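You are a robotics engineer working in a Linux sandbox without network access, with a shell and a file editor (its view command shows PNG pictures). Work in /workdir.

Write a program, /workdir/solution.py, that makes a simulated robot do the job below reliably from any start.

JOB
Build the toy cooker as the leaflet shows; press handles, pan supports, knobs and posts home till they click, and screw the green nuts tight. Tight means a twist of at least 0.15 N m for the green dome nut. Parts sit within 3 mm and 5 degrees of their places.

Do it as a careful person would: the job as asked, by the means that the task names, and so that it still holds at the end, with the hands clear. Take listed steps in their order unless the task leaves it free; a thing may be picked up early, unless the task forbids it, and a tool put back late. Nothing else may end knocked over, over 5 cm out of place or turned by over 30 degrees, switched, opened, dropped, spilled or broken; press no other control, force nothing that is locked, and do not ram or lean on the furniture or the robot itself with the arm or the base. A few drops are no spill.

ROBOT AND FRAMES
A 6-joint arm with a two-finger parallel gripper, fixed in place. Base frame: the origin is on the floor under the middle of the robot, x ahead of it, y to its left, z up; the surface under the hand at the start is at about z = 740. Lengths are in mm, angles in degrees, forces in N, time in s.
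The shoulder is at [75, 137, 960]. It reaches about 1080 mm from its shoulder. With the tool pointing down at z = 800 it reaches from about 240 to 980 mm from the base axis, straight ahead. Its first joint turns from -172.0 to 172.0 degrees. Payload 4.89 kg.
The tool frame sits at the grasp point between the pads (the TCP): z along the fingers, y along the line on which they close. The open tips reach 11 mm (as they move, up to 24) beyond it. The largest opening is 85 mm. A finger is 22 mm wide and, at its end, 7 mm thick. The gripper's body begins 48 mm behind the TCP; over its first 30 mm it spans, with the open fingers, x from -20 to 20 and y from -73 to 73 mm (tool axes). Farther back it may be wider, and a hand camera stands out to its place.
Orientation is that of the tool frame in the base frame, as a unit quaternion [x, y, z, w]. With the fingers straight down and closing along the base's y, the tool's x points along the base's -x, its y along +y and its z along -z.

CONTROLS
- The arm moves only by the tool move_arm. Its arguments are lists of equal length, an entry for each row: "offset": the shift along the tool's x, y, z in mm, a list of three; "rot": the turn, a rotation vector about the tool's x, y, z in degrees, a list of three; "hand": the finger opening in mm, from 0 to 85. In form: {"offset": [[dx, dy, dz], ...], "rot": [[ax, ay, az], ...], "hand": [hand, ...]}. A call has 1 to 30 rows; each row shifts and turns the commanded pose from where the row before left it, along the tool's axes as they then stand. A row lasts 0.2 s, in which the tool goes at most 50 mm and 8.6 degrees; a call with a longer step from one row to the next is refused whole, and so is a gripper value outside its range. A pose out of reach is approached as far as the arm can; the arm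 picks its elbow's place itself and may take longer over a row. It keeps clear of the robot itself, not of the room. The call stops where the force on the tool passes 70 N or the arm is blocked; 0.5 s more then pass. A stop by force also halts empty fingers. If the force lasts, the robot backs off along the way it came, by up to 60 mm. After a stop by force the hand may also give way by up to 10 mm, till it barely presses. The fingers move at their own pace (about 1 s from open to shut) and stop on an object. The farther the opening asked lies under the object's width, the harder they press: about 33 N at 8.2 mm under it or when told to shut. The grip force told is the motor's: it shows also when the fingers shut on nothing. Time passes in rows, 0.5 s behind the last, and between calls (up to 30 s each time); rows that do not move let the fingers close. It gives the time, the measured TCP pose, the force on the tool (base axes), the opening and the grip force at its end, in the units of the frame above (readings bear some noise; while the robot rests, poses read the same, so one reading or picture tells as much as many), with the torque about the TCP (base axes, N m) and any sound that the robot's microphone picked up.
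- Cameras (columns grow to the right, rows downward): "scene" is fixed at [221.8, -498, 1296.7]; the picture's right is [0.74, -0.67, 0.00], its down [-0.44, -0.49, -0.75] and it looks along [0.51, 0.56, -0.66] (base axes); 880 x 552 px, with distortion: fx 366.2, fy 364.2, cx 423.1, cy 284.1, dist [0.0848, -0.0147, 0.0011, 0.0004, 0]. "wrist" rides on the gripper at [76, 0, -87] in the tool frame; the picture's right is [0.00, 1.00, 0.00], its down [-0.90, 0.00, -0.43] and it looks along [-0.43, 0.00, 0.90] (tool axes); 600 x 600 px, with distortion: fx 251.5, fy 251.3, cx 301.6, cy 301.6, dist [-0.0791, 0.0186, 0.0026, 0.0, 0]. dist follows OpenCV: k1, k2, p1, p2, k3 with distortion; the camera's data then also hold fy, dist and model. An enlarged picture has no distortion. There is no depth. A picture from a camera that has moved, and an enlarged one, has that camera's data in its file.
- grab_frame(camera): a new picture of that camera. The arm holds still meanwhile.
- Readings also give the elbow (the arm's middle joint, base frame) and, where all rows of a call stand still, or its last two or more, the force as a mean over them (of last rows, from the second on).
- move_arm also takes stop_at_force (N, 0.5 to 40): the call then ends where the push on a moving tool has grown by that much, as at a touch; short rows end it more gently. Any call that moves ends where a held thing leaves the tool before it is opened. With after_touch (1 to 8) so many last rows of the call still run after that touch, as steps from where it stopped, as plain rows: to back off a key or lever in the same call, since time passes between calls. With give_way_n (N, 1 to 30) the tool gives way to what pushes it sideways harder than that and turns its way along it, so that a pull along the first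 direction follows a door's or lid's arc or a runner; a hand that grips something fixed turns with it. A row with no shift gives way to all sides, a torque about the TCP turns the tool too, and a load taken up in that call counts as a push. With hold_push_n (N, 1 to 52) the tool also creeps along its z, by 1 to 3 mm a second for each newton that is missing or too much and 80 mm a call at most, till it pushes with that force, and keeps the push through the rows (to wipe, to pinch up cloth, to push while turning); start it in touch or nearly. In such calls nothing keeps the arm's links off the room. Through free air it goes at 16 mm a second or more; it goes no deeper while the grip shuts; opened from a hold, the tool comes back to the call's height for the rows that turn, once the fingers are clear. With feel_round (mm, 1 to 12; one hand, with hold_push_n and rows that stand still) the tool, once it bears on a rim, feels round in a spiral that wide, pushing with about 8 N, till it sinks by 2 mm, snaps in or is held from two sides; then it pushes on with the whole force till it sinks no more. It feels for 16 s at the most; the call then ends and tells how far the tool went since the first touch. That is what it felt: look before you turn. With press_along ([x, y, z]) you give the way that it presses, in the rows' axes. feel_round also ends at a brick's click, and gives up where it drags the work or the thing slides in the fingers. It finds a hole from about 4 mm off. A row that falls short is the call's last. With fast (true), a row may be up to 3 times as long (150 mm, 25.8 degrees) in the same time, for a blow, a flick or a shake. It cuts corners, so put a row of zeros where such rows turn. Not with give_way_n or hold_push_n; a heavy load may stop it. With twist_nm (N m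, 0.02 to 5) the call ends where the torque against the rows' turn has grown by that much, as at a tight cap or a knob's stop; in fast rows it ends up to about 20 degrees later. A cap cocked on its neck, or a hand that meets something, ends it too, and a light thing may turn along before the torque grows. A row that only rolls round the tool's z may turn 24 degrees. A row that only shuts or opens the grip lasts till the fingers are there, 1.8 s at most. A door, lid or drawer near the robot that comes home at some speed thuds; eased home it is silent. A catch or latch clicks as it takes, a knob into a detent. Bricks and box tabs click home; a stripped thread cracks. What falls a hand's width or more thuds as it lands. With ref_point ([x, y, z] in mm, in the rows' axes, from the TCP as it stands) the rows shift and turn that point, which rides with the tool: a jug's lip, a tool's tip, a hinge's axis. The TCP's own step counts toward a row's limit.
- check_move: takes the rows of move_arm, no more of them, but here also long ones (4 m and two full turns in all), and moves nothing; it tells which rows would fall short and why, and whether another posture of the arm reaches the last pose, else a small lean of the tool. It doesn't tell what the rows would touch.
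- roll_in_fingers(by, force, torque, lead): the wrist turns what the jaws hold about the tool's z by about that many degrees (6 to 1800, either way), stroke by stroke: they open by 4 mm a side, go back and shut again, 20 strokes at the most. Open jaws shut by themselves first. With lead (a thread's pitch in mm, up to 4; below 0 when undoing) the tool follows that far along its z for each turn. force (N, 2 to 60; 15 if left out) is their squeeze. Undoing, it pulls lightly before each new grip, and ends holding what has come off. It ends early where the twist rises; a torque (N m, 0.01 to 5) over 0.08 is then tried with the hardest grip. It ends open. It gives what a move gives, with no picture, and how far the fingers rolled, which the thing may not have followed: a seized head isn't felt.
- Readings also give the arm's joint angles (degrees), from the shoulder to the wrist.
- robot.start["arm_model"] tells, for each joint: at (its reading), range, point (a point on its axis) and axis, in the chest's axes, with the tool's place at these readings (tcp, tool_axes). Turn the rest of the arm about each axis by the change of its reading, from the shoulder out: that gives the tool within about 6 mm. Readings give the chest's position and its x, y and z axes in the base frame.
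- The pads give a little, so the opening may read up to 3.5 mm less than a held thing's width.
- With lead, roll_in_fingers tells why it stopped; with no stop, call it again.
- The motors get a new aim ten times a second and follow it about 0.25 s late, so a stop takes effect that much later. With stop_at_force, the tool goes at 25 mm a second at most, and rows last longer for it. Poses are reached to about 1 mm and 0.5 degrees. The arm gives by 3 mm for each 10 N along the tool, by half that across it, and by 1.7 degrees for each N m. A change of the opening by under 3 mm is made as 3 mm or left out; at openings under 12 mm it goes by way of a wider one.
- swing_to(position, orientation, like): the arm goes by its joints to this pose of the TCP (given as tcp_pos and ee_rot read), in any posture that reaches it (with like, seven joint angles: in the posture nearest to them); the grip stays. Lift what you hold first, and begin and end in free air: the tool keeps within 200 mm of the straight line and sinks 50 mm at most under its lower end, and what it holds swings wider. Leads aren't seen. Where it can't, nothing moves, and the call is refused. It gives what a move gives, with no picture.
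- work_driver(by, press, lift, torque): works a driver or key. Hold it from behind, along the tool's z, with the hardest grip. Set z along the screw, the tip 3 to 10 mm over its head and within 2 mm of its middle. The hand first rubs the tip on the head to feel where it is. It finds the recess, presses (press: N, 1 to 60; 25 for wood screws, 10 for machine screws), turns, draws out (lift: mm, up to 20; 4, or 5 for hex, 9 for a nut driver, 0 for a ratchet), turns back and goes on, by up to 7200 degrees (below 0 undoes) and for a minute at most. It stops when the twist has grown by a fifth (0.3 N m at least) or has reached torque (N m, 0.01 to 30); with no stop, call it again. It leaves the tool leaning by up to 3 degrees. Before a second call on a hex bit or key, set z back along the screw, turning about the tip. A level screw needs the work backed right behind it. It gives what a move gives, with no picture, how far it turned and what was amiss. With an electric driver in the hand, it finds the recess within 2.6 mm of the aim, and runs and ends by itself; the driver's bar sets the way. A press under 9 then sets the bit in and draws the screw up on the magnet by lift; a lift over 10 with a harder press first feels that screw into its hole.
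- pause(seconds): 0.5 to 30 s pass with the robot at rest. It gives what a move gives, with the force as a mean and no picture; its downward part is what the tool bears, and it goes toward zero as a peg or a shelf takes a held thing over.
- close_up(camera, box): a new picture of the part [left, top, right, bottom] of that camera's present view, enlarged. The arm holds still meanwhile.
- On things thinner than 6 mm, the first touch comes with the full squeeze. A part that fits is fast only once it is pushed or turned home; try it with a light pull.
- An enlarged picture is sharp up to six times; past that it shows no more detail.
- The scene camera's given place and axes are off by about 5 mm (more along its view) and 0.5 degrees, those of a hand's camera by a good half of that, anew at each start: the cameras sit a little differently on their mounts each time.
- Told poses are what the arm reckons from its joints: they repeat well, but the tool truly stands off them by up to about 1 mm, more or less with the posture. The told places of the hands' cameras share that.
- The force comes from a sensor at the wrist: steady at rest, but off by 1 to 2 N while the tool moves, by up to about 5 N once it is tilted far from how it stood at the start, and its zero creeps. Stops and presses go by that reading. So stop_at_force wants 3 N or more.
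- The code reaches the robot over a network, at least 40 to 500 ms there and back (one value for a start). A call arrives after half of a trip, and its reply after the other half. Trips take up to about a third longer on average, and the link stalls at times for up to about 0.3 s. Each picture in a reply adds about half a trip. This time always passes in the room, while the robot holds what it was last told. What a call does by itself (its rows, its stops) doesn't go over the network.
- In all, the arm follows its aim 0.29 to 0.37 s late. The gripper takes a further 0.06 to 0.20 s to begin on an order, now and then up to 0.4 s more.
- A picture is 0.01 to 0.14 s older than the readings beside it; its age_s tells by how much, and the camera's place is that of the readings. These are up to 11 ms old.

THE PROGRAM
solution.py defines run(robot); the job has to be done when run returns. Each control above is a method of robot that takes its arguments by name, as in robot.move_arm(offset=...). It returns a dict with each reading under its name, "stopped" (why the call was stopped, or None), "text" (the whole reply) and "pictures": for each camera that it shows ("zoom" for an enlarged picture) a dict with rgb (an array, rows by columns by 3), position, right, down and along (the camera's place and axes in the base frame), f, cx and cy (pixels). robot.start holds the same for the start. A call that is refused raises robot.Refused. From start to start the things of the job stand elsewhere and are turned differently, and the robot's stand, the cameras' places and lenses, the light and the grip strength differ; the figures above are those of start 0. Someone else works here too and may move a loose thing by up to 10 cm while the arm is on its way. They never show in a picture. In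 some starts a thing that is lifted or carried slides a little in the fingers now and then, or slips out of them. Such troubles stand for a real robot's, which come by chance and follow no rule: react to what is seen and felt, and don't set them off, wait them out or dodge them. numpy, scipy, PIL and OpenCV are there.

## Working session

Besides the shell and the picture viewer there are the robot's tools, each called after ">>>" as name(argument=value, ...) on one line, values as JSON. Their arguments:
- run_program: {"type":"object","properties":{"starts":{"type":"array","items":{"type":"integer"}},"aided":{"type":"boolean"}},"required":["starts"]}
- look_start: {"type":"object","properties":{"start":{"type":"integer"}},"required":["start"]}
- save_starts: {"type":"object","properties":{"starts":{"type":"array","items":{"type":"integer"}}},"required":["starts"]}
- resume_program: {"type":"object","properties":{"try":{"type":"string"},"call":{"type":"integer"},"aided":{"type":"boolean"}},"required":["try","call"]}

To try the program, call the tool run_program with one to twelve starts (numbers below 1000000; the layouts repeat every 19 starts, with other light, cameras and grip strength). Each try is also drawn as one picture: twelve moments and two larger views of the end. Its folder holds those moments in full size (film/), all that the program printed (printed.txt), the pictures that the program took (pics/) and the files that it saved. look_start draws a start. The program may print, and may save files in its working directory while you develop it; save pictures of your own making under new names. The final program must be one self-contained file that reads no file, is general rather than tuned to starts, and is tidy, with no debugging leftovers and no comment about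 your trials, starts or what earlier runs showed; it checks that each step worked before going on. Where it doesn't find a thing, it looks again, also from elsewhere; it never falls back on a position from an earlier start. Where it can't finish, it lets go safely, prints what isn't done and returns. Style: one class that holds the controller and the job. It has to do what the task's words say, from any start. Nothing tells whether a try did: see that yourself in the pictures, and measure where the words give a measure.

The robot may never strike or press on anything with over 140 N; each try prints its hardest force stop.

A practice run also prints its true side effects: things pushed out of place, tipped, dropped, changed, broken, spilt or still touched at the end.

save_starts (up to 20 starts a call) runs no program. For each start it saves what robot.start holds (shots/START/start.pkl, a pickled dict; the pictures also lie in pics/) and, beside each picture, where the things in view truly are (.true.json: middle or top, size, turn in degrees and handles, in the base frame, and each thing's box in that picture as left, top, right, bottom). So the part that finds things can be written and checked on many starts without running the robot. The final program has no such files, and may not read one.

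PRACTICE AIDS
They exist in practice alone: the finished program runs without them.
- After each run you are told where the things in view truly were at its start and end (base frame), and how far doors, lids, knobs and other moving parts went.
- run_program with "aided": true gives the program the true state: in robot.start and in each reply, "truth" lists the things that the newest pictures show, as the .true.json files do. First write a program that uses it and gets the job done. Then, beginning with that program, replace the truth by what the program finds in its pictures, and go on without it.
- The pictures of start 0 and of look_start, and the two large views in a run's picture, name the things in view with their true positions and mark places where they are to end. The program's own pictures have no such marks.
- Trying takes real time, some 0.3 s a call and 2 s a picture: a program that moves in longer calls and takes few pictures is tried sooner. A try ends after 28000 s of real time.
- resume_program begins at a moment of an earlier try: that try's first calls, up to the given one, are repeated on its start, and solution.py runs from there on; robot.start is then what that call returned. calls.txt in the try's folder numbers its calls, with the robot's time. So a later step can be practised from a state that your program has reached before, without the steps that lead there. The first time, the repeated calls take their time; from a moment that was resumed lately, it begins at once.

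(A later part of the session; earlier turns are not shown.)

```bash
cd /workdir && cat src/50_*.py src/60_*.py
```

```text
    # ----------------------------------------------------------------------------------- survey

    def find(self, name):
        return next((t for t in self.things if t.name == name), None)

    def learn_table(self, views):
        """Takes the table's colour, the commonest ahead of the robot, and its outline."""
        x, y = np.meshgrid(np.arange(520, 940, 8.0), np.arange(-560, 480, 8.0))
        grid = np.c_[x.ravel(), y.ravel(), np.full(x.size, self.table_z)]
        tints = []
        for view in views:
            uv = self.project(view, grid).astype(int)
            uv = uv[np.all((uv >= 0) & (uv < view.rgb.shape[0]), axis=1)]
            tints.append(view.tint[uv[:, 1], uv[:, 0]][~self.cover(view, ())[uv[:, 1], uv[:, 0]]])
        tints = np.concatenate(tints)
        colour = np.median(tints, axis=0)
        for radius in (0.2, 0.15, 0.1, 0.1, 0.07, 0.07):
            colour = np.median(tints[np.linalg.norm((tints - colour)[:, :2], axis=1) < radius], axis=0)
        self.table_colour = colour.astype(np.float32)
        for view in views:
            view.tint = view.tint - self.table_colour
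        corner, step = np.array([150.0, -1000.0]), 6.0
        chart = self.plan_view(views, "table", self.table_z, corner, (1300, 2000), step)
        labels, _ = ndimage.label(ndimage.binary_opening(chart > 0.5, iterations=2))
        sizes = np.bincount(labels.ravel())
        sizes[0] = 0
        rows, columns = np.nonzero(sizes[labels] > 0.15 * sizes.max())
        spots = corner + step * np.c_[columns, rows]
        middle, size, angle = cv2.minAreaRect(spots.astype(np.float32))
        turns = round(angle / 90)
        self.table = SimpleNamespace(pose=pose(*middle, self.table_z, angle - 90 * turns),
                                     half=np.roll(size, turns) / 2)

    def table_region(self):
        corners = carry(self.table.pose, slab(*(2 * self.table.half + 60), 0, 0))[:, :2]
        return corners.min(0), np.ptp(corners, axis=0)

    def settle(self, thing, views, reaches):
        """Fits a thing that lies or stands on the table to the pictures."""
        what = KINDS[thing.name]
        others = [t for t in self.things if t is not thing]
        spread = [reaches[0], reaches[0], 0, 0, 0, 8 if what.turn else 0]
        thing.pose, thing.share = self.fit(views, what.shape, thing.pose, spread, reaches,
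                                           hidden=self.bodies(others))

    def settle_rack(self, block, views):
        """Tells which way round the rack stands by the posts and the panel in it."""
        shape = KINDS["block"].shape + [
            SimpleNamespace(corners=carry(place, s.corners), paint=s.paint, mark=False)
            for name, place in RACKED for s in KINDS[name].shape]
        fits = [self.fit(views, shape, block.pose @ pose(yaw=yaw), [8, 8, 0, 0, 0, 5], (8, 4, 2),
                         hidden=self.bodies(self.things)) for yaw in (0, 180)]
        self.debug([f[1] for f in fits])
        block.pose, block.share = max(fits, key=lambda f: f[1])

    def chart_things(self, views, names):
        """Adds the things of these kinds that the pictures show and that are not yet known."""
        corner, size = self.table_region()
        for name in names:
            what = KINDS[name]
            missing = what.count - sum(t.name == name for t in self.things)
            step = 4.0 if name in ("body", "leaflet", "block", "rail") else 2.0
            found = self.spot(views, name, corner, size, step, self.bodies(self.things), missing + 2)
            found = [t for t in found if t.score > 0.6 * found[0].score]
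            for thing in found:
                if name == "block":
                    self.settle_rack(thing, views)
                else:
                    self.settle(thing, views, (8, 4, 2))
            found.sort(key=lambda t: -t.score - t.share)
            self.debug(name, [(t.pose[:3, 3].round().tolist(), round(yaw_of(t.pose)), round(t.score, 2), round(float(t.share), 2)) for t in found])
            self.things += found[:missing]
            if name == "block" and found:
                self.things += [SimpleNamespace(name=part, pose=found[0].pose @ place, rest=np.eye(4),
                                                built=False, score=1.0) for part, place in RACKED]

    def tour(self, shift=0.0):
        """Pictures of the whole table, from two rows of places high over it."""
        views = []
        for x, y, lean in ((540, -400, 0), (540, -30, 0), (540, 340, 0),
                           (770, 330, 15), (770, -30, 10), (770, -400, 15)):
            self.travel(pose(x + shift, y + shift, self.table_z + 330, pitch=-lean) @ DOWN)
            views.append(self.wide_view())
        return views

    def circle_body(self):
        """Pictures of the body from all round."""
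        body = self.find("body")
        heading = self.joints_for(shifted(DOWN, body.pose[:3, 3] + 150 * UP))[0]
        views = []
        for yaw, lean in zip(range(-150, 151, 60), (0, 22, -15, 22, -15, 0)):
            for share in (1, 0.5, 0):
                T = (pose(*body.pose[:3, 3], yaw=heading + yaw, pitch=180 + share * lean)
                     @ pose(x=-70, z=-150))
                if self.clearance(T, self.opening) > 30:
                    self.travel(T)
                    views.append(self.wide_view())
                    break
        return views

    def calibrate(self, views):
        """Finds how the hand camera sits on its mount: so that all pictures agree on the body."""
        body = self.find("body")
        marks = np.concatenate([slab(300 * k, 190 * k, 0, 0)[::2] for k in (0.3, 0.8)])
        guesses = []
        for view in views:
            T = (self.spot([view], "body", body.pose[:2, 3] - 240, (480, 480), 3.0, most=1) or [body])[0].pose
            ray = T[:3, 3] - self.camera(view)[:3, 3]
            guesses.append([shifted(T, share * ray) for share in (0, -0.05, 0.05)])
        for reaches in ((8, 4, 2), (3, 1.5, 1.0)):
            fits = [max((self.fit([view], KINDS["body"].shape, T, [6, 6, 8, 1.5, 1.5, 2], reaches,
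                                  hidden=self.bodies(self.racked())) for T in starts),
                        key=lambda fit: fit[1]) for view, starts in zip(views, guesses)]
            seen = [(view, self.project(view, carry(T, marks)))
                    for view, (T, share) in zip(views, fits) if share > 0.7]
            self.debug("calibration shares", [round(float(f[1]), 2) for f in fits])
            if len(seen) < 3:
                raise Setback("the body is not where it was seen")

            def misfit(v):
                self.mount_error = twist(v[:6])
                points = carry(pose(*v[6:]), marks)
                return np.concatenate([(self.project(view, points) - uv).ravel() / 0.3
                                       for view, uv in seen] + [v[:6] / [3, 3, 8, 0.5, 0.5, 0.5]])

            start = np.r_[untwist(self.mount_error), body.pose[:3, 3], yaw_of(body.pose)]
            answer = least_squares(misfit, start, loss="soft_l1", f_scale=2.0).x
            rest = misfit(answer)
            body.pose = pose(*answer[6:])
            guesses = [[body.pose]] * len(views)
            self.debug("mount", answer.round(2), "rms px", round(0.3 * float(np.std(rest[:-6])), 2))
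        self.table_z = body.pose[2, 3] - body.rest[2, 3]

    def racked(self):
        return [t for t in self.things if t.name in ("post", "panel") and not t.built]

    def survey(self):
        """Finds the table and the large things, calibrates the camera, then finds the parts."""
        views = self.tour()
        self.learn_table(views)
        self.chart_things(views, FIXTURES)
        close = self.circle_body()
        self.calibrate(close)
        self.things = [self.find("body")]
        self.chart_things(views, FIXTURES[1:] + LOOSE)
        return views + close

    # --------------------------------------------------------------------------------- planning

    @staticmethod
    def footing(thing):
        """The frame on the table in which a thing's grips are given."""
        return thing.pose @ inverse(thing.rest)

    def lookout(self, thing, T):
        """The pose back from a grip at which the finger tips are clear over the thing."""
        top = carry(thing.pose, self.part_cloud(thing.name))[:, 2].max()
        return T @ pose(z=-max(55, (top + 40 - T[2, 3]) / -T[2, 2]))

    def way_out(self, thing, T):
        """The two poses by which the open hand leaves a thing: back, then up."""
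        back = T @ pose(z=-40)
        return back, self.raised(back, self.lookout(thing, T)[2, 3])

    def room_to_take(self, thing, hold, ignore=()):
        T = self.footing(thing) @ hold.approach
        room = np.inf
        for S in (T, self.lookout(thing, T), shifted(T, 30 * UP)):
            if room > 0:
                room = min(room, self.clearance(S, hold.ajar, [thing, *ignore]))
        if room > 0 and hold.skew:
            own = self.gap(carry(T, self.hand_cloud(hold.ajar)), thing).min()
            room = room if own > 3 else min(room, own)
        return room

    def best_seat(self, name, seat, load, ajar):
        """Of the turns that give the same seat, the one with most room for the hand, which
        bears the part at the pose load; and that room."""
        what, body = KINDS[name], self.find("body")
        under = [body] + [t for t in self.things if t.built and BEARERS.get(name) == t.name]
        best, best_room, best_score = None, -np.inf, -np.inf
        for yaw in range(0, 360, what.turn or 15):
            place = seat @ pose(yaw=yaw)
            T = body.pose @ place @ inverse(load)
            room = np.inf
            for S in (T, shifted(T, (what.entry + 25) * UP), T @ pose(z=-40)):
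                if room > 0:
                    room = min(room, self.clearance(S, ajar, under))
            if room > 0:
                hand = carry(T, self.hand_cloud(ajar))
                room = min(room, 8 + 2 * min(self.gap(hand, t).min() for t in under))
                score = min(room, 15) - abs(self.joints_for(T)[5]) / 60
                if room > 0 and score > best_score:
                    best, best_room, best_score = place, room, score
        return best, best_room

    def seat_grips(self, name, rest, seat, need, dearest):
        """The grips with which a part that rests so can be brought to its seat."""
        what, rooms, good = KINDS[name], {}, []
        for hold in what.holds:
            if hold.cost > dearest or hold.skew or (name == "nut" and hold.lean):
                continue
            key = (hold.width, hold.lean, hold.cost if what.turn < 360 else id(hold))
            if key not in rooms:
                rooms[key] = self.best_seat(name, seat, inverse(hold.pose) @ rest, hold.ajar)[1]
            if rooms[key] >= need:
                good.append(hold)
        return good

    def best_grip(self, thing, holds, need, ignore=()):
        """Of these grips, the plainest and roomiest that the thing's place allows, or None."""
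        best, best_score = None, -np.inf
        for hold in sorted(holds, key=lambda h: h.cost):
            if 6 - hold.cost <= best_score:
                break
            room = self.room_to_take(thing, hold, ignore)
            if room >= need:
                roll = self.joints_for(self.footing(thing) @ hold.approach)[5]
                score = min(room, 24) / 4 - hold.cost - abs(roll) / 200
                if score > best_score:
                    best, best_score = hold, score
        return best

    def on_table(self, points, margin):
        return np.all(abs(carry(inverse(self.table.pose), points)[..., :2])
                      < self.table.half - margin, axis=-1)

    def layby(self, thing, hold, holds):
        """A free place to which a thing can be moved in one grip and taken in one of the others."""
        x, y = np.meshgrid(np.arange(350, 900, 25.0), np.arange(-700, 700, 25.0))
        spots = np.c_[x.ravel(), y.ravel(), np.full(x.size, self.table_z + 5)]
        reach = np.linalg.norm((spots - self.shoulder)[:, :2], axis=1)
        spots = spots[self.on_table(spots, 70) & (reach > 420) & (reach < 830)]
        worth = self.distance(spots, [thing]) - np.linalg.norm(spots - thing.pose[:3, 3], axis=1) / 30
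        T = self.footing(thing)
        laid = SimpleNamespace(pose=hold.pose, approach=hold.pose, ajar=hold.ajar, skew=0)
        yaws = yaw_of(T) + hold.skew + np.array(sorted(range(-180, 180, 20), key=abs))
        for _ in range(16):
            spot = spots[worth.argmax()]
            worth[np.linalg.norm(spots - spot, axis=1) < 70] = -np.inf
            for yaw in yaws:
                moved = SimpleNamespace(name=thing.name, rest=thing.rest,
                                        pose=pose(*spot[:2], self.table_z, yaw) @ thing.rest)
                cloud = carry(moved.pose, self.part_cloud(thing.name))
                if (self.on_table(cloud, 30).all() and self.distance(cloud, [thing]).min() > 20
                        and self.room_to_take(moved, laid, [thing]) > 10
                        and self.best_grip(moved, holds, 12, [thing])):
                    return moved.pose
        return None

    def plan(self, thing, seat):
        """A grip for a part, and where to lay it down first if no grip serves both its place
        and its seat."""
        for need, dearest in ((5.0, 5), (1.5, 25)):
            holds = self.seat_grips(thing.name, thing.rest, seat, need / 2, dearest)
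            hold = self.best_grip(thing, holds, need)
            if hold:
                return hold, None
            if holds and thing.name not in ("post", "panel"):
                hold = self.best_grip(thing, KINDS[thing.name].holds, need)
                layby = self.layby(thing, hold, holds) if hold else None
                if layby is not None:
                    return hold, layby
        raise Setback(f"no way to take the {thing.name} to its seat")
```

```bash
cd /workdir && cat src/70_*.py src/80_*.py src/dev_tail.py src/dev_run2.py src/dev_nut.py src/dev_run1.py
```

```text
    # ---------------------------------------------------------------------------------- looking

    def blockers(self, *but):
        """What may hide other things: all that is known, with the load, but for these."""
        load = [(self.tool() @ self.held.pose, KINDS[self.held.name].shape)] if self.held else []
        return self.bodies(t for t in self.things if not any(t is b for b in but)) + load

    def nearer(self, view, point, bodies):
        """Those of the bodies that reach higher than a point, and so may hide it."""
        return [(T, shape) for T, shape in bodies
                if max(carry(T, s.corners)[:, 2].max() for s in shape) > point[2] + 2]

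    def look_at(self, thing):
        """Takes a thing's place anew from close by; tells whether it is there."""
        what = KINDS[thing.name]
        view = self.close_view(carry(thing.pose, self.part_cloud(thing.name)), 14)
        T, share = self.fit([view], what.shape, thing.pose, [4, 4, 0, 0, 0, 5 if what.turn else 0],
                            (5, 2.5, 1.2, 0.8), hidden=self.nearer(view, thing.pose[:3, 3], self.blockers(thing)))
        self.debug("look", thing.name, untwist(inverse(self.footing(thing)) @ T @ inverse(thing.rest)), "share %.2f" % share)
        self.record("look", view, thing.name, thing.pose, T)
        if share > 0.4:
            thing.pose = T
        return share > 0.4

    def look_at_load(self):
        """Takes anew how the load lies in the fingers."""
        held = self.held
        view = self.close_view(carry(self.tool() @ held.pose, self.part_cloud(held.name)), 8)
        tool = self.tool_in(view)
        pads = tool @ pose(z=finger_tip(held.hold.width) - 6)
        spread = [2, 1, 1.5, 3, 3, 3] if held.name == "spout" else [2, 1, 1.5, 0.7, 2, 1.5]
        T, share = self.fit([view], KINDS[held.name].shape, tool @ held.pose, spread,
                            (4, 2, 1, 0.7), axes=pads)
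        self.debug("load", held.name, untwist(inverse(pads) @ T @ inverse(tool @ held.pose) @ pads), "share %.2f" % share)
        self.record("load", view, held.name, tool @ held.pose, T)
        if share > 0.3:
            held.pose = inverse(tool) @ T

    def look_at_body(self):
        """Takes the body's place anew, as the hand's camera sees it from here."""
        body, view = self.find("body"), self.wide_view()
        T, share = self.fit([view], KINDS["body"].shape, body.pose, [2, 2, 1, 0, 0, 0.7], (3, 1.5, 0.8),
                            hidden=self.nearer(view, body.pose[:3, 3], self.blockers(body)))
        self.debug("body", untwist(inverse(body.pose) @ T), "share %.2f" % share)
        self.record("body", view, "body", body.pose, T)
        if share < 0.4:
            raise Setback("the body is not where it was")
        for thing in self.things:
            if thing.built:
                thing.pose = T @ inverse(body.pose) @ thing.pose
        body.pose = T

    # --------------------------------------------------------------------------------- handling

    def holding(self):
        return self.now["grip_width"] > max(self.held.hold.width - 6.5, 1.0)

    def take(self, thing, hold):
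        """Picks a thing up and lifts it clear."""
        self.opening = hold.ajar
        self.travel(self.lookout(thing, self.footing(thing) @ hold.approach))
        if not self.look_at(thing):
            raise Setback(f"the {thing.name} is not where it was")
        T = self.footing(thing) @ hold.approach
        back = self.lookout(thing, T)
        self.move(back, still=1)
        if self.move(T, stop_at_force=8):
            self.debug("stopped short", untwist(inverse(self.tool()) @ T))
            self.move(back)
            raise Setback(f"the fingers met something on the way to the {thing.name}")
        self.trim(T, within=1.2)
        off = (inverse(self.tool()) @ T)[:3, 3] * [1, 0, 1]
        self.set_fingers(hold.width - 10)
        self.held = SimpleNamespace(name=thing.name, hold=hold, rest=thing.rest,
                                    pose=pose(*off) @ inverse(hold.pose) @ thing.rest)
        self.debug("grip", thing.name, "lean", hold.lean, "off", off, "width", self.now["grip_width"], "force", self.now["gripper_force"], self.now["wrist_force"])
        if not self.holding() or self.now["grip_width"] > hold.width + 4:
            self.held = None
            self.set_fingers(hold.ajar)
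            self.move(back)
            raise Setback(f"the grip on the {thing.name} failed")
        self.things = [t for t in self.things if t is not thing]
        self.move(shifted(self.aim, 30 * UP), stop_at_force=25)
        self.debug("lifted", self.now["grip_width"], self.now["stopped"], self.now["wrist_force"])
        if not self.holding():
            raise Setback(f"the {thing.name} slipped out")

    def let_go(self, T, built):
        """Opens the fingers and draws back from the load, which stays at the pose T."""
        held, self.held = self.held, None
        thing = SimpleNamespace(name=held.name, pose=T, rest=held.rest, built=built)
        self.things.append(thing)
        self.set_fingers(held.hold.ajar)
        self.aim = self.tool()
        back, up = self.way_out(thing, self.aim)
        self.send(self.line(self.aim, back, 15) + self.line(back, up, 25), still=3)
        return thing

    def lay_down(self, T):
        """Lays the load on the table."""
        self.travel(shifted(T, 25 * UP) @ inverse(self.held.pose))
        self.look_at_load()
        down = T @ inverse(self.held.pose)
        self.move(shifted(down, 12 * UP), still=0)
        self.move(shifted(down, -3 * UP), step=2, stop_at_force=4)
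        self.debug("laid", (self.tool() @ self.held.pose)[2, 3] - T[2, 3], self.now["stopped"], self.now["wrist_force"])
        return self.let_go(T, False)

    def over(self, place, height):
        """The tool's pose that holds the load so high over a place on the body."""
        return shifted(self.find("body").pose @ place, height * UP) @ inverse(self.held.pose)

    def height(self, place):
        return (self.tool() @ self.held.pose)[2, 3] - (self.find("body").pose @ place)[2, 3]

    def push(self, force, rows, **options):
        """Presses straight down."""
        down = -self.aim[2, :3]
        return self.send([], still=rows, hold_push_n=force, press_along=down.round(4).tolist(), **options)

    def status(self, word, place):
        self.debug(word, "off", untwist(inverse(self.find("body").pose @ place) @ self.tool() @ self.held.pose),
                   "F", self.now["wrist_force"], "w", self.now["grip_width"], "clicks", self.clicks, (self.now["stopped"] or "")[:50])

    def put(self, seat):
        """Brings the load to its seat and sets it in."""
        held, what = self.held, KINDS[self.held.name]
        place, _ = self.best_seat(held.name, seat, held.pose, held.hold.ajar)
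        if place is None:
            raise Setback(f"no room at the seat of the {held.name}")
        self.travel(self.over(place, what.entry + 24))
        self.look_at_load()
        self.look_at_body()
        self.move(self.over(place, what.entry + 3.5), step=10)
        self.trim(self.over(place, what.entry + 3.5))
        self.status("above", place)
        clicks = self.clicks
        self.move(shifted(self.aim, -(what.entry + 6.5) * UP), step=4, stop_at_force=6)
        self.status("down", place)
        if self.height(place) > what.entry - 3.5 and held.name != "nut":
            self.push(12, 3, feel_round=3)
            self.status("felt", place)
        if held.name == "nut":
            self.place = place
            self.checkpoint()
            return self.screw(place)
        self.push(14 if what.clicks else 8, 5)
        self.status("pressed", place)
        self.push(2, 4)
        self.status("eased", place)
        thing = self.let_go(self.find("body").pose @ place, True)
        view = self.close_view(carry(thing.pose, self.part_cloud(thing.name)), 8)
        self.record("built", view, thing.name, thing.pose, thing.pose)
        if what.clicks and self.clicks == clicks:
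            self.press_home(thing)
        return thing

    def press_home(self, thing):
        """Presses on a part's top with the shut fingers till it clicks."""
        top = carry(thing.pose, self.part_cloud(thing.name))[:, 2].max()
        T = pose(*thing.pose[:2, 3], top + finger_tip(0), yaw=yaw_of(self.aim) + 180) @ DOWN
        self.set_fingers(0)
        self.travel(shifted(T, 14 * UP))
        self.move(shifted(T, -2 * UP), step=3, stop_at_force=6)
        clicks = self.clicks
        for force in (20, 35, 50):
            self.push(force, 5)
            self.debug("top press", force, self.tool()[2, 3] - T[2, 3], self.now["wrist_force"], self.clicks - clicks)
            if self.clicks > clicks:
                break
        self.push(2, 4)
        self.move(shifted(self.aim, 40 * UP))

    def screw(self, place):
        self.push(4, 4)
        self.status("nut on", place)
        for _ in range(4):
            self.call("roll_in_fingers", by=360, force=15, torque=0.22, lead=2.0)
            self.status("rolled", place)
            self.debug(self.now["text"][-300:].replace("\n", " | "))
            self.aim = self.tool()
            if self.now["stopped"]:
                break
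        return self.let_go(self.find("body").pose @ place, True)

    # -------------------------------------------------------------------------------------- job

    def build_step(self, name, seat):
        thing = next(t for t in self.things if t.name == name and not t.built)
        hold, layby = self.plan(thing, seat)
        while layby is not None:
            self.take(thing, hold)
            thing = self.lay_down(layby)
            hold, layby = self.plan(thing, seat)
        self.take(thing, hold)
        self.put(seat)


import pickle, time, base64, zlib
np.set_printoptions(precision=2, suppress=True, linewidth=200)
LOG = open('log.txt', 'w')
def _debug(self, *a):
    print('[%d %.0f]' % (self.ncalls(), self.now.get('time', 0)), *a, file=LOG, flush=True)
class Counted:
    def __init__(s, robot, n=0):
        s._r = robot; s.n = n; s.start = robot.start; s.Refused = robot.Refused; s.truth = {}
        s.note(robot.start)
    def note(s, r):
        for t in r.get('truth', []) or []: s.truth[(t['name'], tuple(t['centre']))] = t
    def __getattr__(s, name):
        f = getattr(s._r, name)
        def g(**k):
            s.n += 1
            r = f(**k); s.note(r)
            print('--', s.n, name, {a: (b if a not in ('offset', 'rot', 'hand') else (len(b) if a != 'hand' else b[-1]) if a != 'offset' else np.sum(b, 0).round(1).tolist()) for a, b in k.items()}, '\n', r['text'], file=TXT, flush=True)
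            return r
        return g
TXT = open('replies.txt', 'w')
CookerBuilder.debug = _debug
CookerBuilder.ncalls = lambda s: s.robot.n
def checkpoint(b):
    pickle.dump({k: v for k, v in b.__dict__.items() if k not in ('robot', 'now', 'clouds', 'lens')}, open('state_%d.pkl' % b.robot.n, 'wb'))
CookerBuilder.checkpoint = checkpoint
REC = []
def _record(self, tag, view, name, before, after):
    REC.append(dict(tag=tag, call=self.robot.n, name=name, before=before, after=after, told=view.told, K=view.K, opening=view.opening,
                    mount=self.mount, mount_error=self.mount_error, colour=self.table_colour, table_z=self.table_z))
    pickle.dump(REC, open('rec.pkl', 'wb'))
CookerBuilder.record = _record
def refind(b, name):
    lost = b.held is not None
    if lost: b.send([], still=3)
    if lost and b.holding(): return False
    b.held = None
    b.things = [t for t in b.things if t.name != name or t.built or (name == 'post' and lost) or name == 'panel']
    p = b.tool()[:3, 3]
    b.debug('TROUBLE', 'lost' if lost else 'moved', name, 'tool at', p, 'in body frame', carry(inverse(b.find('body').pose), p))
    print('trouble:', 'lost' if lost else 'moved', name, p.round().tolist(), 't', b.now['time'])
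    b.aim = b.tool(); b.move(b.raised(b.aim, p[2] + 40)); b.opening = 85.0
    views = []
    for yaw in (-50, 50):
        h = b.joints_for(b.raised(shifted(DOWN, p), 960))[0]
        b.travel(b.raised(pose(p[0], p[1], 0, yaw=h + yaw) @ DOWN @ pose(x=-50), 960)); views.append(b.wide_view())
        b.record('trouble', views[-1], name, np.eye(4), np.eye(4))
    if name in ('post', 'panel'): return not lost
    b.chart_things(views + b.tour(), [name])
    return True
def run(robot):
    b = CookerBuilder(Counted(robot))
    b.survey(); b.checkpoint()
    for i, (name, seat) in enumerate(STEPS):
        b.debug('=====', i, name)
        for k in range(2):
            try:
                b.build_step(name, seat); b.checkpoint(); break
            except Setback as e:
                print(i, name, 'setback:', e); b.debug('SETBACK', e)
                if not refind(b, name): return
    b.travel(pose(540, -30, 1100) @ DOWN); b.wide_view()
def run(robot):
    b = restore(robot); place = b.place
    b.push(4, 4); b.status("nut on", place)
    T0 = b.tool()
    for k in range(6):
        r = b.call("roll_in_fingers", by=1800, force=20, torque=0.25, lead=1.0)
        b.status("rolled", place)
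        print({k: v for k, v in r.items() if k in ('stopped', 'time', 'tcp_pos', 'wrist_torque', 'grip_width')}, r["text"].split('chest axes')[1].split('\n')[1:])
        b.aim = b.tool()
        if r["stopped"] or len(r["text"].split('chest axes')[1].split('\n')) > 3: break
        b.opening = 40.0
        T = T0.copy(); T[2, 3] = b.aim[2, 3]
        b.move(T); b.trim(T)
    t = b.let_go(b.find("body").pose @ place, True)
    view = b.close_view(carry(t.pose, b.part_cloud(t.name)), 8)
    b.record("built", view, t.name, t.pose, t.pose)
def run(robot):
    b = CookerBuilder(Counted(robot))
    t0 = time.process_time()
    b.survey(); b.checkpoint()
    pickle.dump(list(b.robot.truth.values()), open('truth.pkl', 'wb'))
    print(len(b.things), 'things; cpu', round(time.process_time() - t0))
```

```bash
cd /workdir && for f in w/build.sh w/h.py w/rec.py w/rep.py w/resume.py w/t_plan.py w/t_survey.py w/lay.py w/mont.py; do echo "=== $f"; cat $f; done; ls runs; ls runs/013_start0 | head -30; nproc; free -g
```

```text
=== w/build.sh
#!/bin/bash
cd /workdir; cat src/[1-8]0_*.py src/dev_tail.py "$@" > solution.py; python3 -m py_compile solution.py && wc -l solution.py
=== w/h.py
import sys,glob,json,pickle,time
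from PIL import Image
for f in ('10_head','20_shapes'): exec(open(f'src/{f}.py').read())
exec(''.join(open(f).read() for f in sorted(glob.glob('src/[3-8]0_*.py'))))
np.set_printoptions(precision=2, suppress=True, linewidth=170)
def loadpic(f):
    j=json.load(open(f[:-3]+'json')); j['rgb']=np.array(Image.open(f).convert('RGB')); return j
def make(s):
    st=pickle.load(open(f'shots/{s%19}/start.pkl','rb'))
    return CookerBuilder(SimpleNamespace(start=st))
def asview(b,f,w=85.2):
    j=loadpic(f); T=b.told_camera(j)@inverse(b.mount)
    b.now=dict(tcp_pos=T[:3,3],ee_rot=Rotation.from_matrix(T[:3,:3]).as_quat(),grip_width=w)
    return b.view_of(j)
CookerBuilder.debug=lambda s,*a: print(*a)
NM={'toy cooker body':'body','toy sink':'sink','toy spout':'spout','toy hob ring':'ring','tiled back panel':'panel','blue top rail':'rail','red tap handle':'red handle','blue tap handle':'blue handle','toy pan support':'support','toy cooker knob':'knob','grooved post':'post','green dome nut':'nut'}
def draw(b,v,things=None):
    im=np.clip(v.rgb,0,255).astype(np.uint8).copy()
    for t in (things or b.things):
        for s in KINDS[t.name].shape:
            c=carry(t.pose,s.corners)
            if (carry(inverse(b.camera(v)),c)[:,2]<5).any(): continue
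            h=cv2.convexHull(np.round(b.project(v,c)*8).astype(np.int32)); cv2.polylines(im,[h],True,(255,0,255),1,cv2.LINE_AA,3)
    return im
=== w/rec.py
# python3 w/rec.py RUN tags names [cols size] : overlays of the recorded fits
exec(open('w/h.py').read())
IDX={}
def recview(b,run,r):
    if run not in IDX: IDX[run]=[(f[:-4]+'png',json.load(open(f))) for f in glob.glob(f'runs/{run}/pics/*.json') if 'scene' not in f]
    f=min(IDX[run],key=lambda x:np.abs(np.array(x[1]['position'])-r['told'][:3,3]).sum()+abs(x[1]['f']-r['K'][0,0]))[0]
    b.table_colour=r['colour']; b.mount_error=r['mount_error']; b.table_z=r['table_z']
    b.mount=r['mount']; b.mounts=[r['mount']]
    v=asview(b,f,r['opening']); b.mount=r['mount']; return v
def overlay(b,v,name,T,size=400,col=(255,0,255),shape=None):
    im=np.clip(v.rgb*(150/np.percentile(v.rgb,90)),0,255).astype(np.uint8); k=size/600; im=cv2.resize(im,(size,size),interpolation=cv2.INTER_AREA if k<1 else cv2.INTER_CUBIC)
    cov=b.cover(v,())
    try: P,uv,n,c=b.outline(v,shape or KINDS[name].shape,T,cov)
    except ValueError: uv=[]
    for p in uv: cv2.circle(im,tuple(np.round(((p+.5)*k-.5)*8).astype(int)),4,col,-1,cv2.LINE_AA,3)
    return im
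def sheet(ims,cols,out='w/a.png'):
    while len(ims)%cols: ims.append(ims[0]*0)
    Image.fromarray(np.vstack([np.hstack(ims[i:i+cols]) for i in range(0,len(ims),cols)])).save(out)
if __name__=='__main__':
    b=make(0); ims=[]; size=int(sys.argv[5]) if len(sys.argv)>5 else 400
    for run in sys.argv[1].split(','):
      for r in pickle.load(open(f'runs/{run}/rec.pkl','rb')):
        if (sys.argv[2]=='all' or r['tag'] in sys.argv[2].split(',')) and (sys.argv[3]=='all' or r['name'].split()[-1] in sys.argv[3].split(',') or str(r['call']) in sys.argv[3].split(',')):
            im=overlay(b,recview(b,run,r),r['name'],r['after'],size)
            cv2.putText(im,f"{run[4:]} {r['call']} {r['tag']}",(4,16),0,.5,(0,255,255),1); ims.append(im)
    sheet(ims[:24],int(sys.argv[4]) if len(sys.argv)>4 else 4)
=== w/rep.py
import sys,re
t=open(f'runs/{sys.argv[1]}/replies.txt').read().split('\n-- ')
for a in sys.argv[2:]:
    lo,_,hi=a.partition('-')
    for b in t:
        n=int(b.lstrip('- ').split()[0])
        if int(lo)<=n<=int(hi or lo):
            print(' | '.join(l.strip() for l in b.split('\n') if not re.match(r'\s*(chest|elbow|joint|ee_rot|mean force)',l)))
=== w/resume.py
# python3 w/resume.py RUN N runner.py : builds solution.py that resumes with the state saved at call N
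import sys,pickle,base64,zlib,subprocess
run,n,runner=sys.argv[1:4]
raw=open(f'runs/{run}/state_{n}.pkl','rb').read()
st=pickle.load(open('shots/0/start.pkl','rb'))
import json
lens=json.load(open(f'runs/{run}/pics/000_wrist.json')) if __import__('os').path.exists(f'runs/{run}/pics/000_wrist.json') else st['pictures']['wrist']
lens={k:lens[k] for k in ('f','cx','cy','dist')}
open('w/_res.py','w').write(f'''
def restore(robot):
    b = CookerBuilder.__new__(CookerBuilder)
    b.__dict__.update(pickle.loads(zlib.decompress(base64.b64decode({base64.b64encode(zlib.compress(raw))!r}))))
    b.robot = Counted(robot, {n}); b.now = robot.start; b.clouds = {{}}
    b.lens = dict({lens!r}, rgb=np.zeros((600, 600, 3)))
    return b
''')
subprocess.run(['w/build.sh','w/_res.py',runner])
=== w/t_plan.py
exec(open('w/h.py').read())
L=pickle.load(open('w/layouts.pkl','rb'))
for s in (map(int,sys.argv[1:]) if sys.argv[1:] else range(19)):
    b=make(s); b.__dict__.update(L[s]); out=[]; t0=time.time()
    for t in b.things:
        if t.name in('post','panel'): t.rest=np.eye(4)
    for name,seat in STEPS:
        t=[t for t in b.things if t.name==name and not t.built][0]
        try:
            for k in range(3):
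                h,lay=b.plan(t,seat); r=b.room_to_take(t,h)
                if lay is None:
                    if h.cost or r<8 or k: out.append(f'{name}:l{h.lean} c{h.cost} r{r:.0f};')
                    break
                out.append(f'{name}:STAGE l{h.lean} s{h.skew} r{r:.0f} to {lay[:2,3].astype(int).tolist()}'); t.pose=lay
        except Setback as e: out.append(f'{name}:NONE({max(b.room_to_take(t,h) for h in KINDS[name].holds):.0f})')
        t.pose=b.find('body').pose@seat; t.built=True; t.rest=np.eye(4)
    print(s,round(time.time()-t0),' '.join(out),flush=True)
=== w/t_survey.py
exec(open('w/h.py').read())
if __name__=='__main__':
  for s in map(int,sys.argv[2:]):
    d=f'runs/{sys.argv[1]}_start{s}'; b=make(s); t0=time.time()
    views=[asview(b,f) for f in sorted(glob.glob(d+'/pics/*wrist.png'))[1:]]; views,close=views[:6],views[6:]
    b.learn_table(views); print('==',s,b.table_colour,b.table.pose[:3,3],yaw_of(b.table.pose),b.table.half,time.time()-t0)
    if close: b.chart_things(views,FIXTURES); b.calibrate(close); b.things=[b.find('body')]
    b.chart_things(views,['body']*(not close)+['leaflet','block','rail','ring','sink','support','spout','knob','red handle','blue handle','nut']); print(time.time()-t0)
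    for t in pickle.load(open(d+'/truth.pkl','rb')):
        n=NM.get(t['name'])
        if not n: print(t); continue
        c=[x for x in b.things if x.name==n]
        def ctr(x):
            p=np.concatenate([q.corners for q in KINDS[n].shape]); return carry(x.pose,(p.min(0)+p.max(0))/2)
        x=min(c,key=lambda x:np.linalg.norm(ctr(x)[:2]-t['centre'][:2]),default=None)
        if x is None: print('MISSING',n); continue
        e=ctr(x)[:2]-t['centre'][:2]; tu=KINDS[n].turn; dy=(yaw_of(x.pose)-t['yaw']+tu/2)%tu-tu/2 if tu and n!='spout' else 0
        if np.abs(e).max()>2.5 or abs(dy)>2.5: print('  BAD',n,e,dy,t['centre'])
    Image.fromarray(np.vstack([np.hstack([draw(b,v) for v in (close or views)[i:i+3]]) for i in (0,3)])).save('w/a.png')
=== w/lay.py
# builds w/layouts.pkl: the survey state of each layout
exec(open('w/h.py').read())
CookerBuilder.debug=lambda s,*a: None
out={}
for s in range(19):
    d=f'runs/{"009" if s<10 else "010" if s==10 else "011"}_start{s}'; b=make(s)
    if s>10: b.__dict__.update(pickle.load(open(d+'/state_24.pkl','rb')))
    else:
        views=[asview(b,f) for f in sorted(glob.glob(d+'/pics/*wrist.png'))[1:]]; views,close=views[:6],views[6:]
        b.learn_table(views)
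        if close: b.chart_things(views,FIXTURES); b.calibrate(close); b.things=[b.find('body')]
        b.chart_things(views,(FIXTURES[1:] if close else FIXTURES)+LOOSE)
        b.find('body').pose[2,3]=800
    out[s]=dict(things=b.things,table=b.table)
    if s<10: continue
    E=[]
    for t in pickle.load(open(d+'/truth.pkl','rb')):
        n=NM.get(t['name'])
        if not n: continue
        def ctr(x):
            p=np.concatenate([q.corners for q in KINDS[n].shape]); return carry(x.pose,(p.min(0)+p.max(0))/2)
        x=min([x for x in b.things if x.name==n],key=lambda x:np.linalg.norm(ctr(x)[:2]-t['centre'][:2]))
        e=ctr(x)[:2]-t['centre'][:2]; tu=KINDS[n].turn; dy=(yaw_of(x.pose)-t['yaw']+tu/2)%tu-tu/2 if tu else 0
        if np.abs(e).max()>2.5 or abs(dy)>2.5: print(s,'BAD',n,e,round(dy,1))
        E.append(e)
    print(s,np.mean(E,0),np.std(E,0),'min share',min((round(float(t.share),2),t.name) for t in b.things if hasattr(t,'share')))
pickle.dump(out,open('w/layouts.pkl','wb'))
=== w/mont.py
import sys,glob
from PIL import Image, ImageDraw
import os
def mont(fs,out,cols=3,size=600,rot=0):
    rows=(len(fs)+cols-1)//cols
    W=Image.new('RGB',(cols*size,rows*size))
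    for i,f in enumerate(fs):
        im=Image.open(f).convert('RGB')
        if rot: im=im.rotate(rot)
        im.thumbnail((size,size))
        ImageDraw.Draw(im).text((3,3),os.path.basename(f),fill=(255,0,255),font_size=14)
        W.paste(im,((i%cols)*size,(i//cols)*size))
    W.save(out)
if __name__=='__main__':
    out=sys.argv[1]; cols=int(sys.argv[2]); size=int(sys.argv[3]); rot=int(sys.argv[4])
    mont(sys.argv[5:],out,cols,size,rot)
002_start1
003_start0
004_start0
005_start0
007_start0
008_start0
009_start0
009_start1
009_start2
009_start3
009_start4
009_start5
009_start6
009_start7
009_start8
009_start9
010_start10
011_start11
011_start12
011_start13
011_start14
011_start15
011_start16
011_start17
011_start18
012_start17
013_start0
013_start13
013_start15
013_start16
013_start2
013_start3
013_start8
013_start9
014_start3
015_start3
calls.txt
film
film.png
log.txt
pics
printed.txt
rec.pkl
replies.txt
solution.py
state_102.pkl
state_119.pkl
state_140.pkl
state_157.pkl
state_174.pkl
state_195.pkl
state_24.pkl
state_42.pkl
state_61.pkl
state_85.pkl
2
               total        used        free      shared  buff/cache   available
Mem:               3           0           3           0           0           3
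Swap:              0           0           0
```

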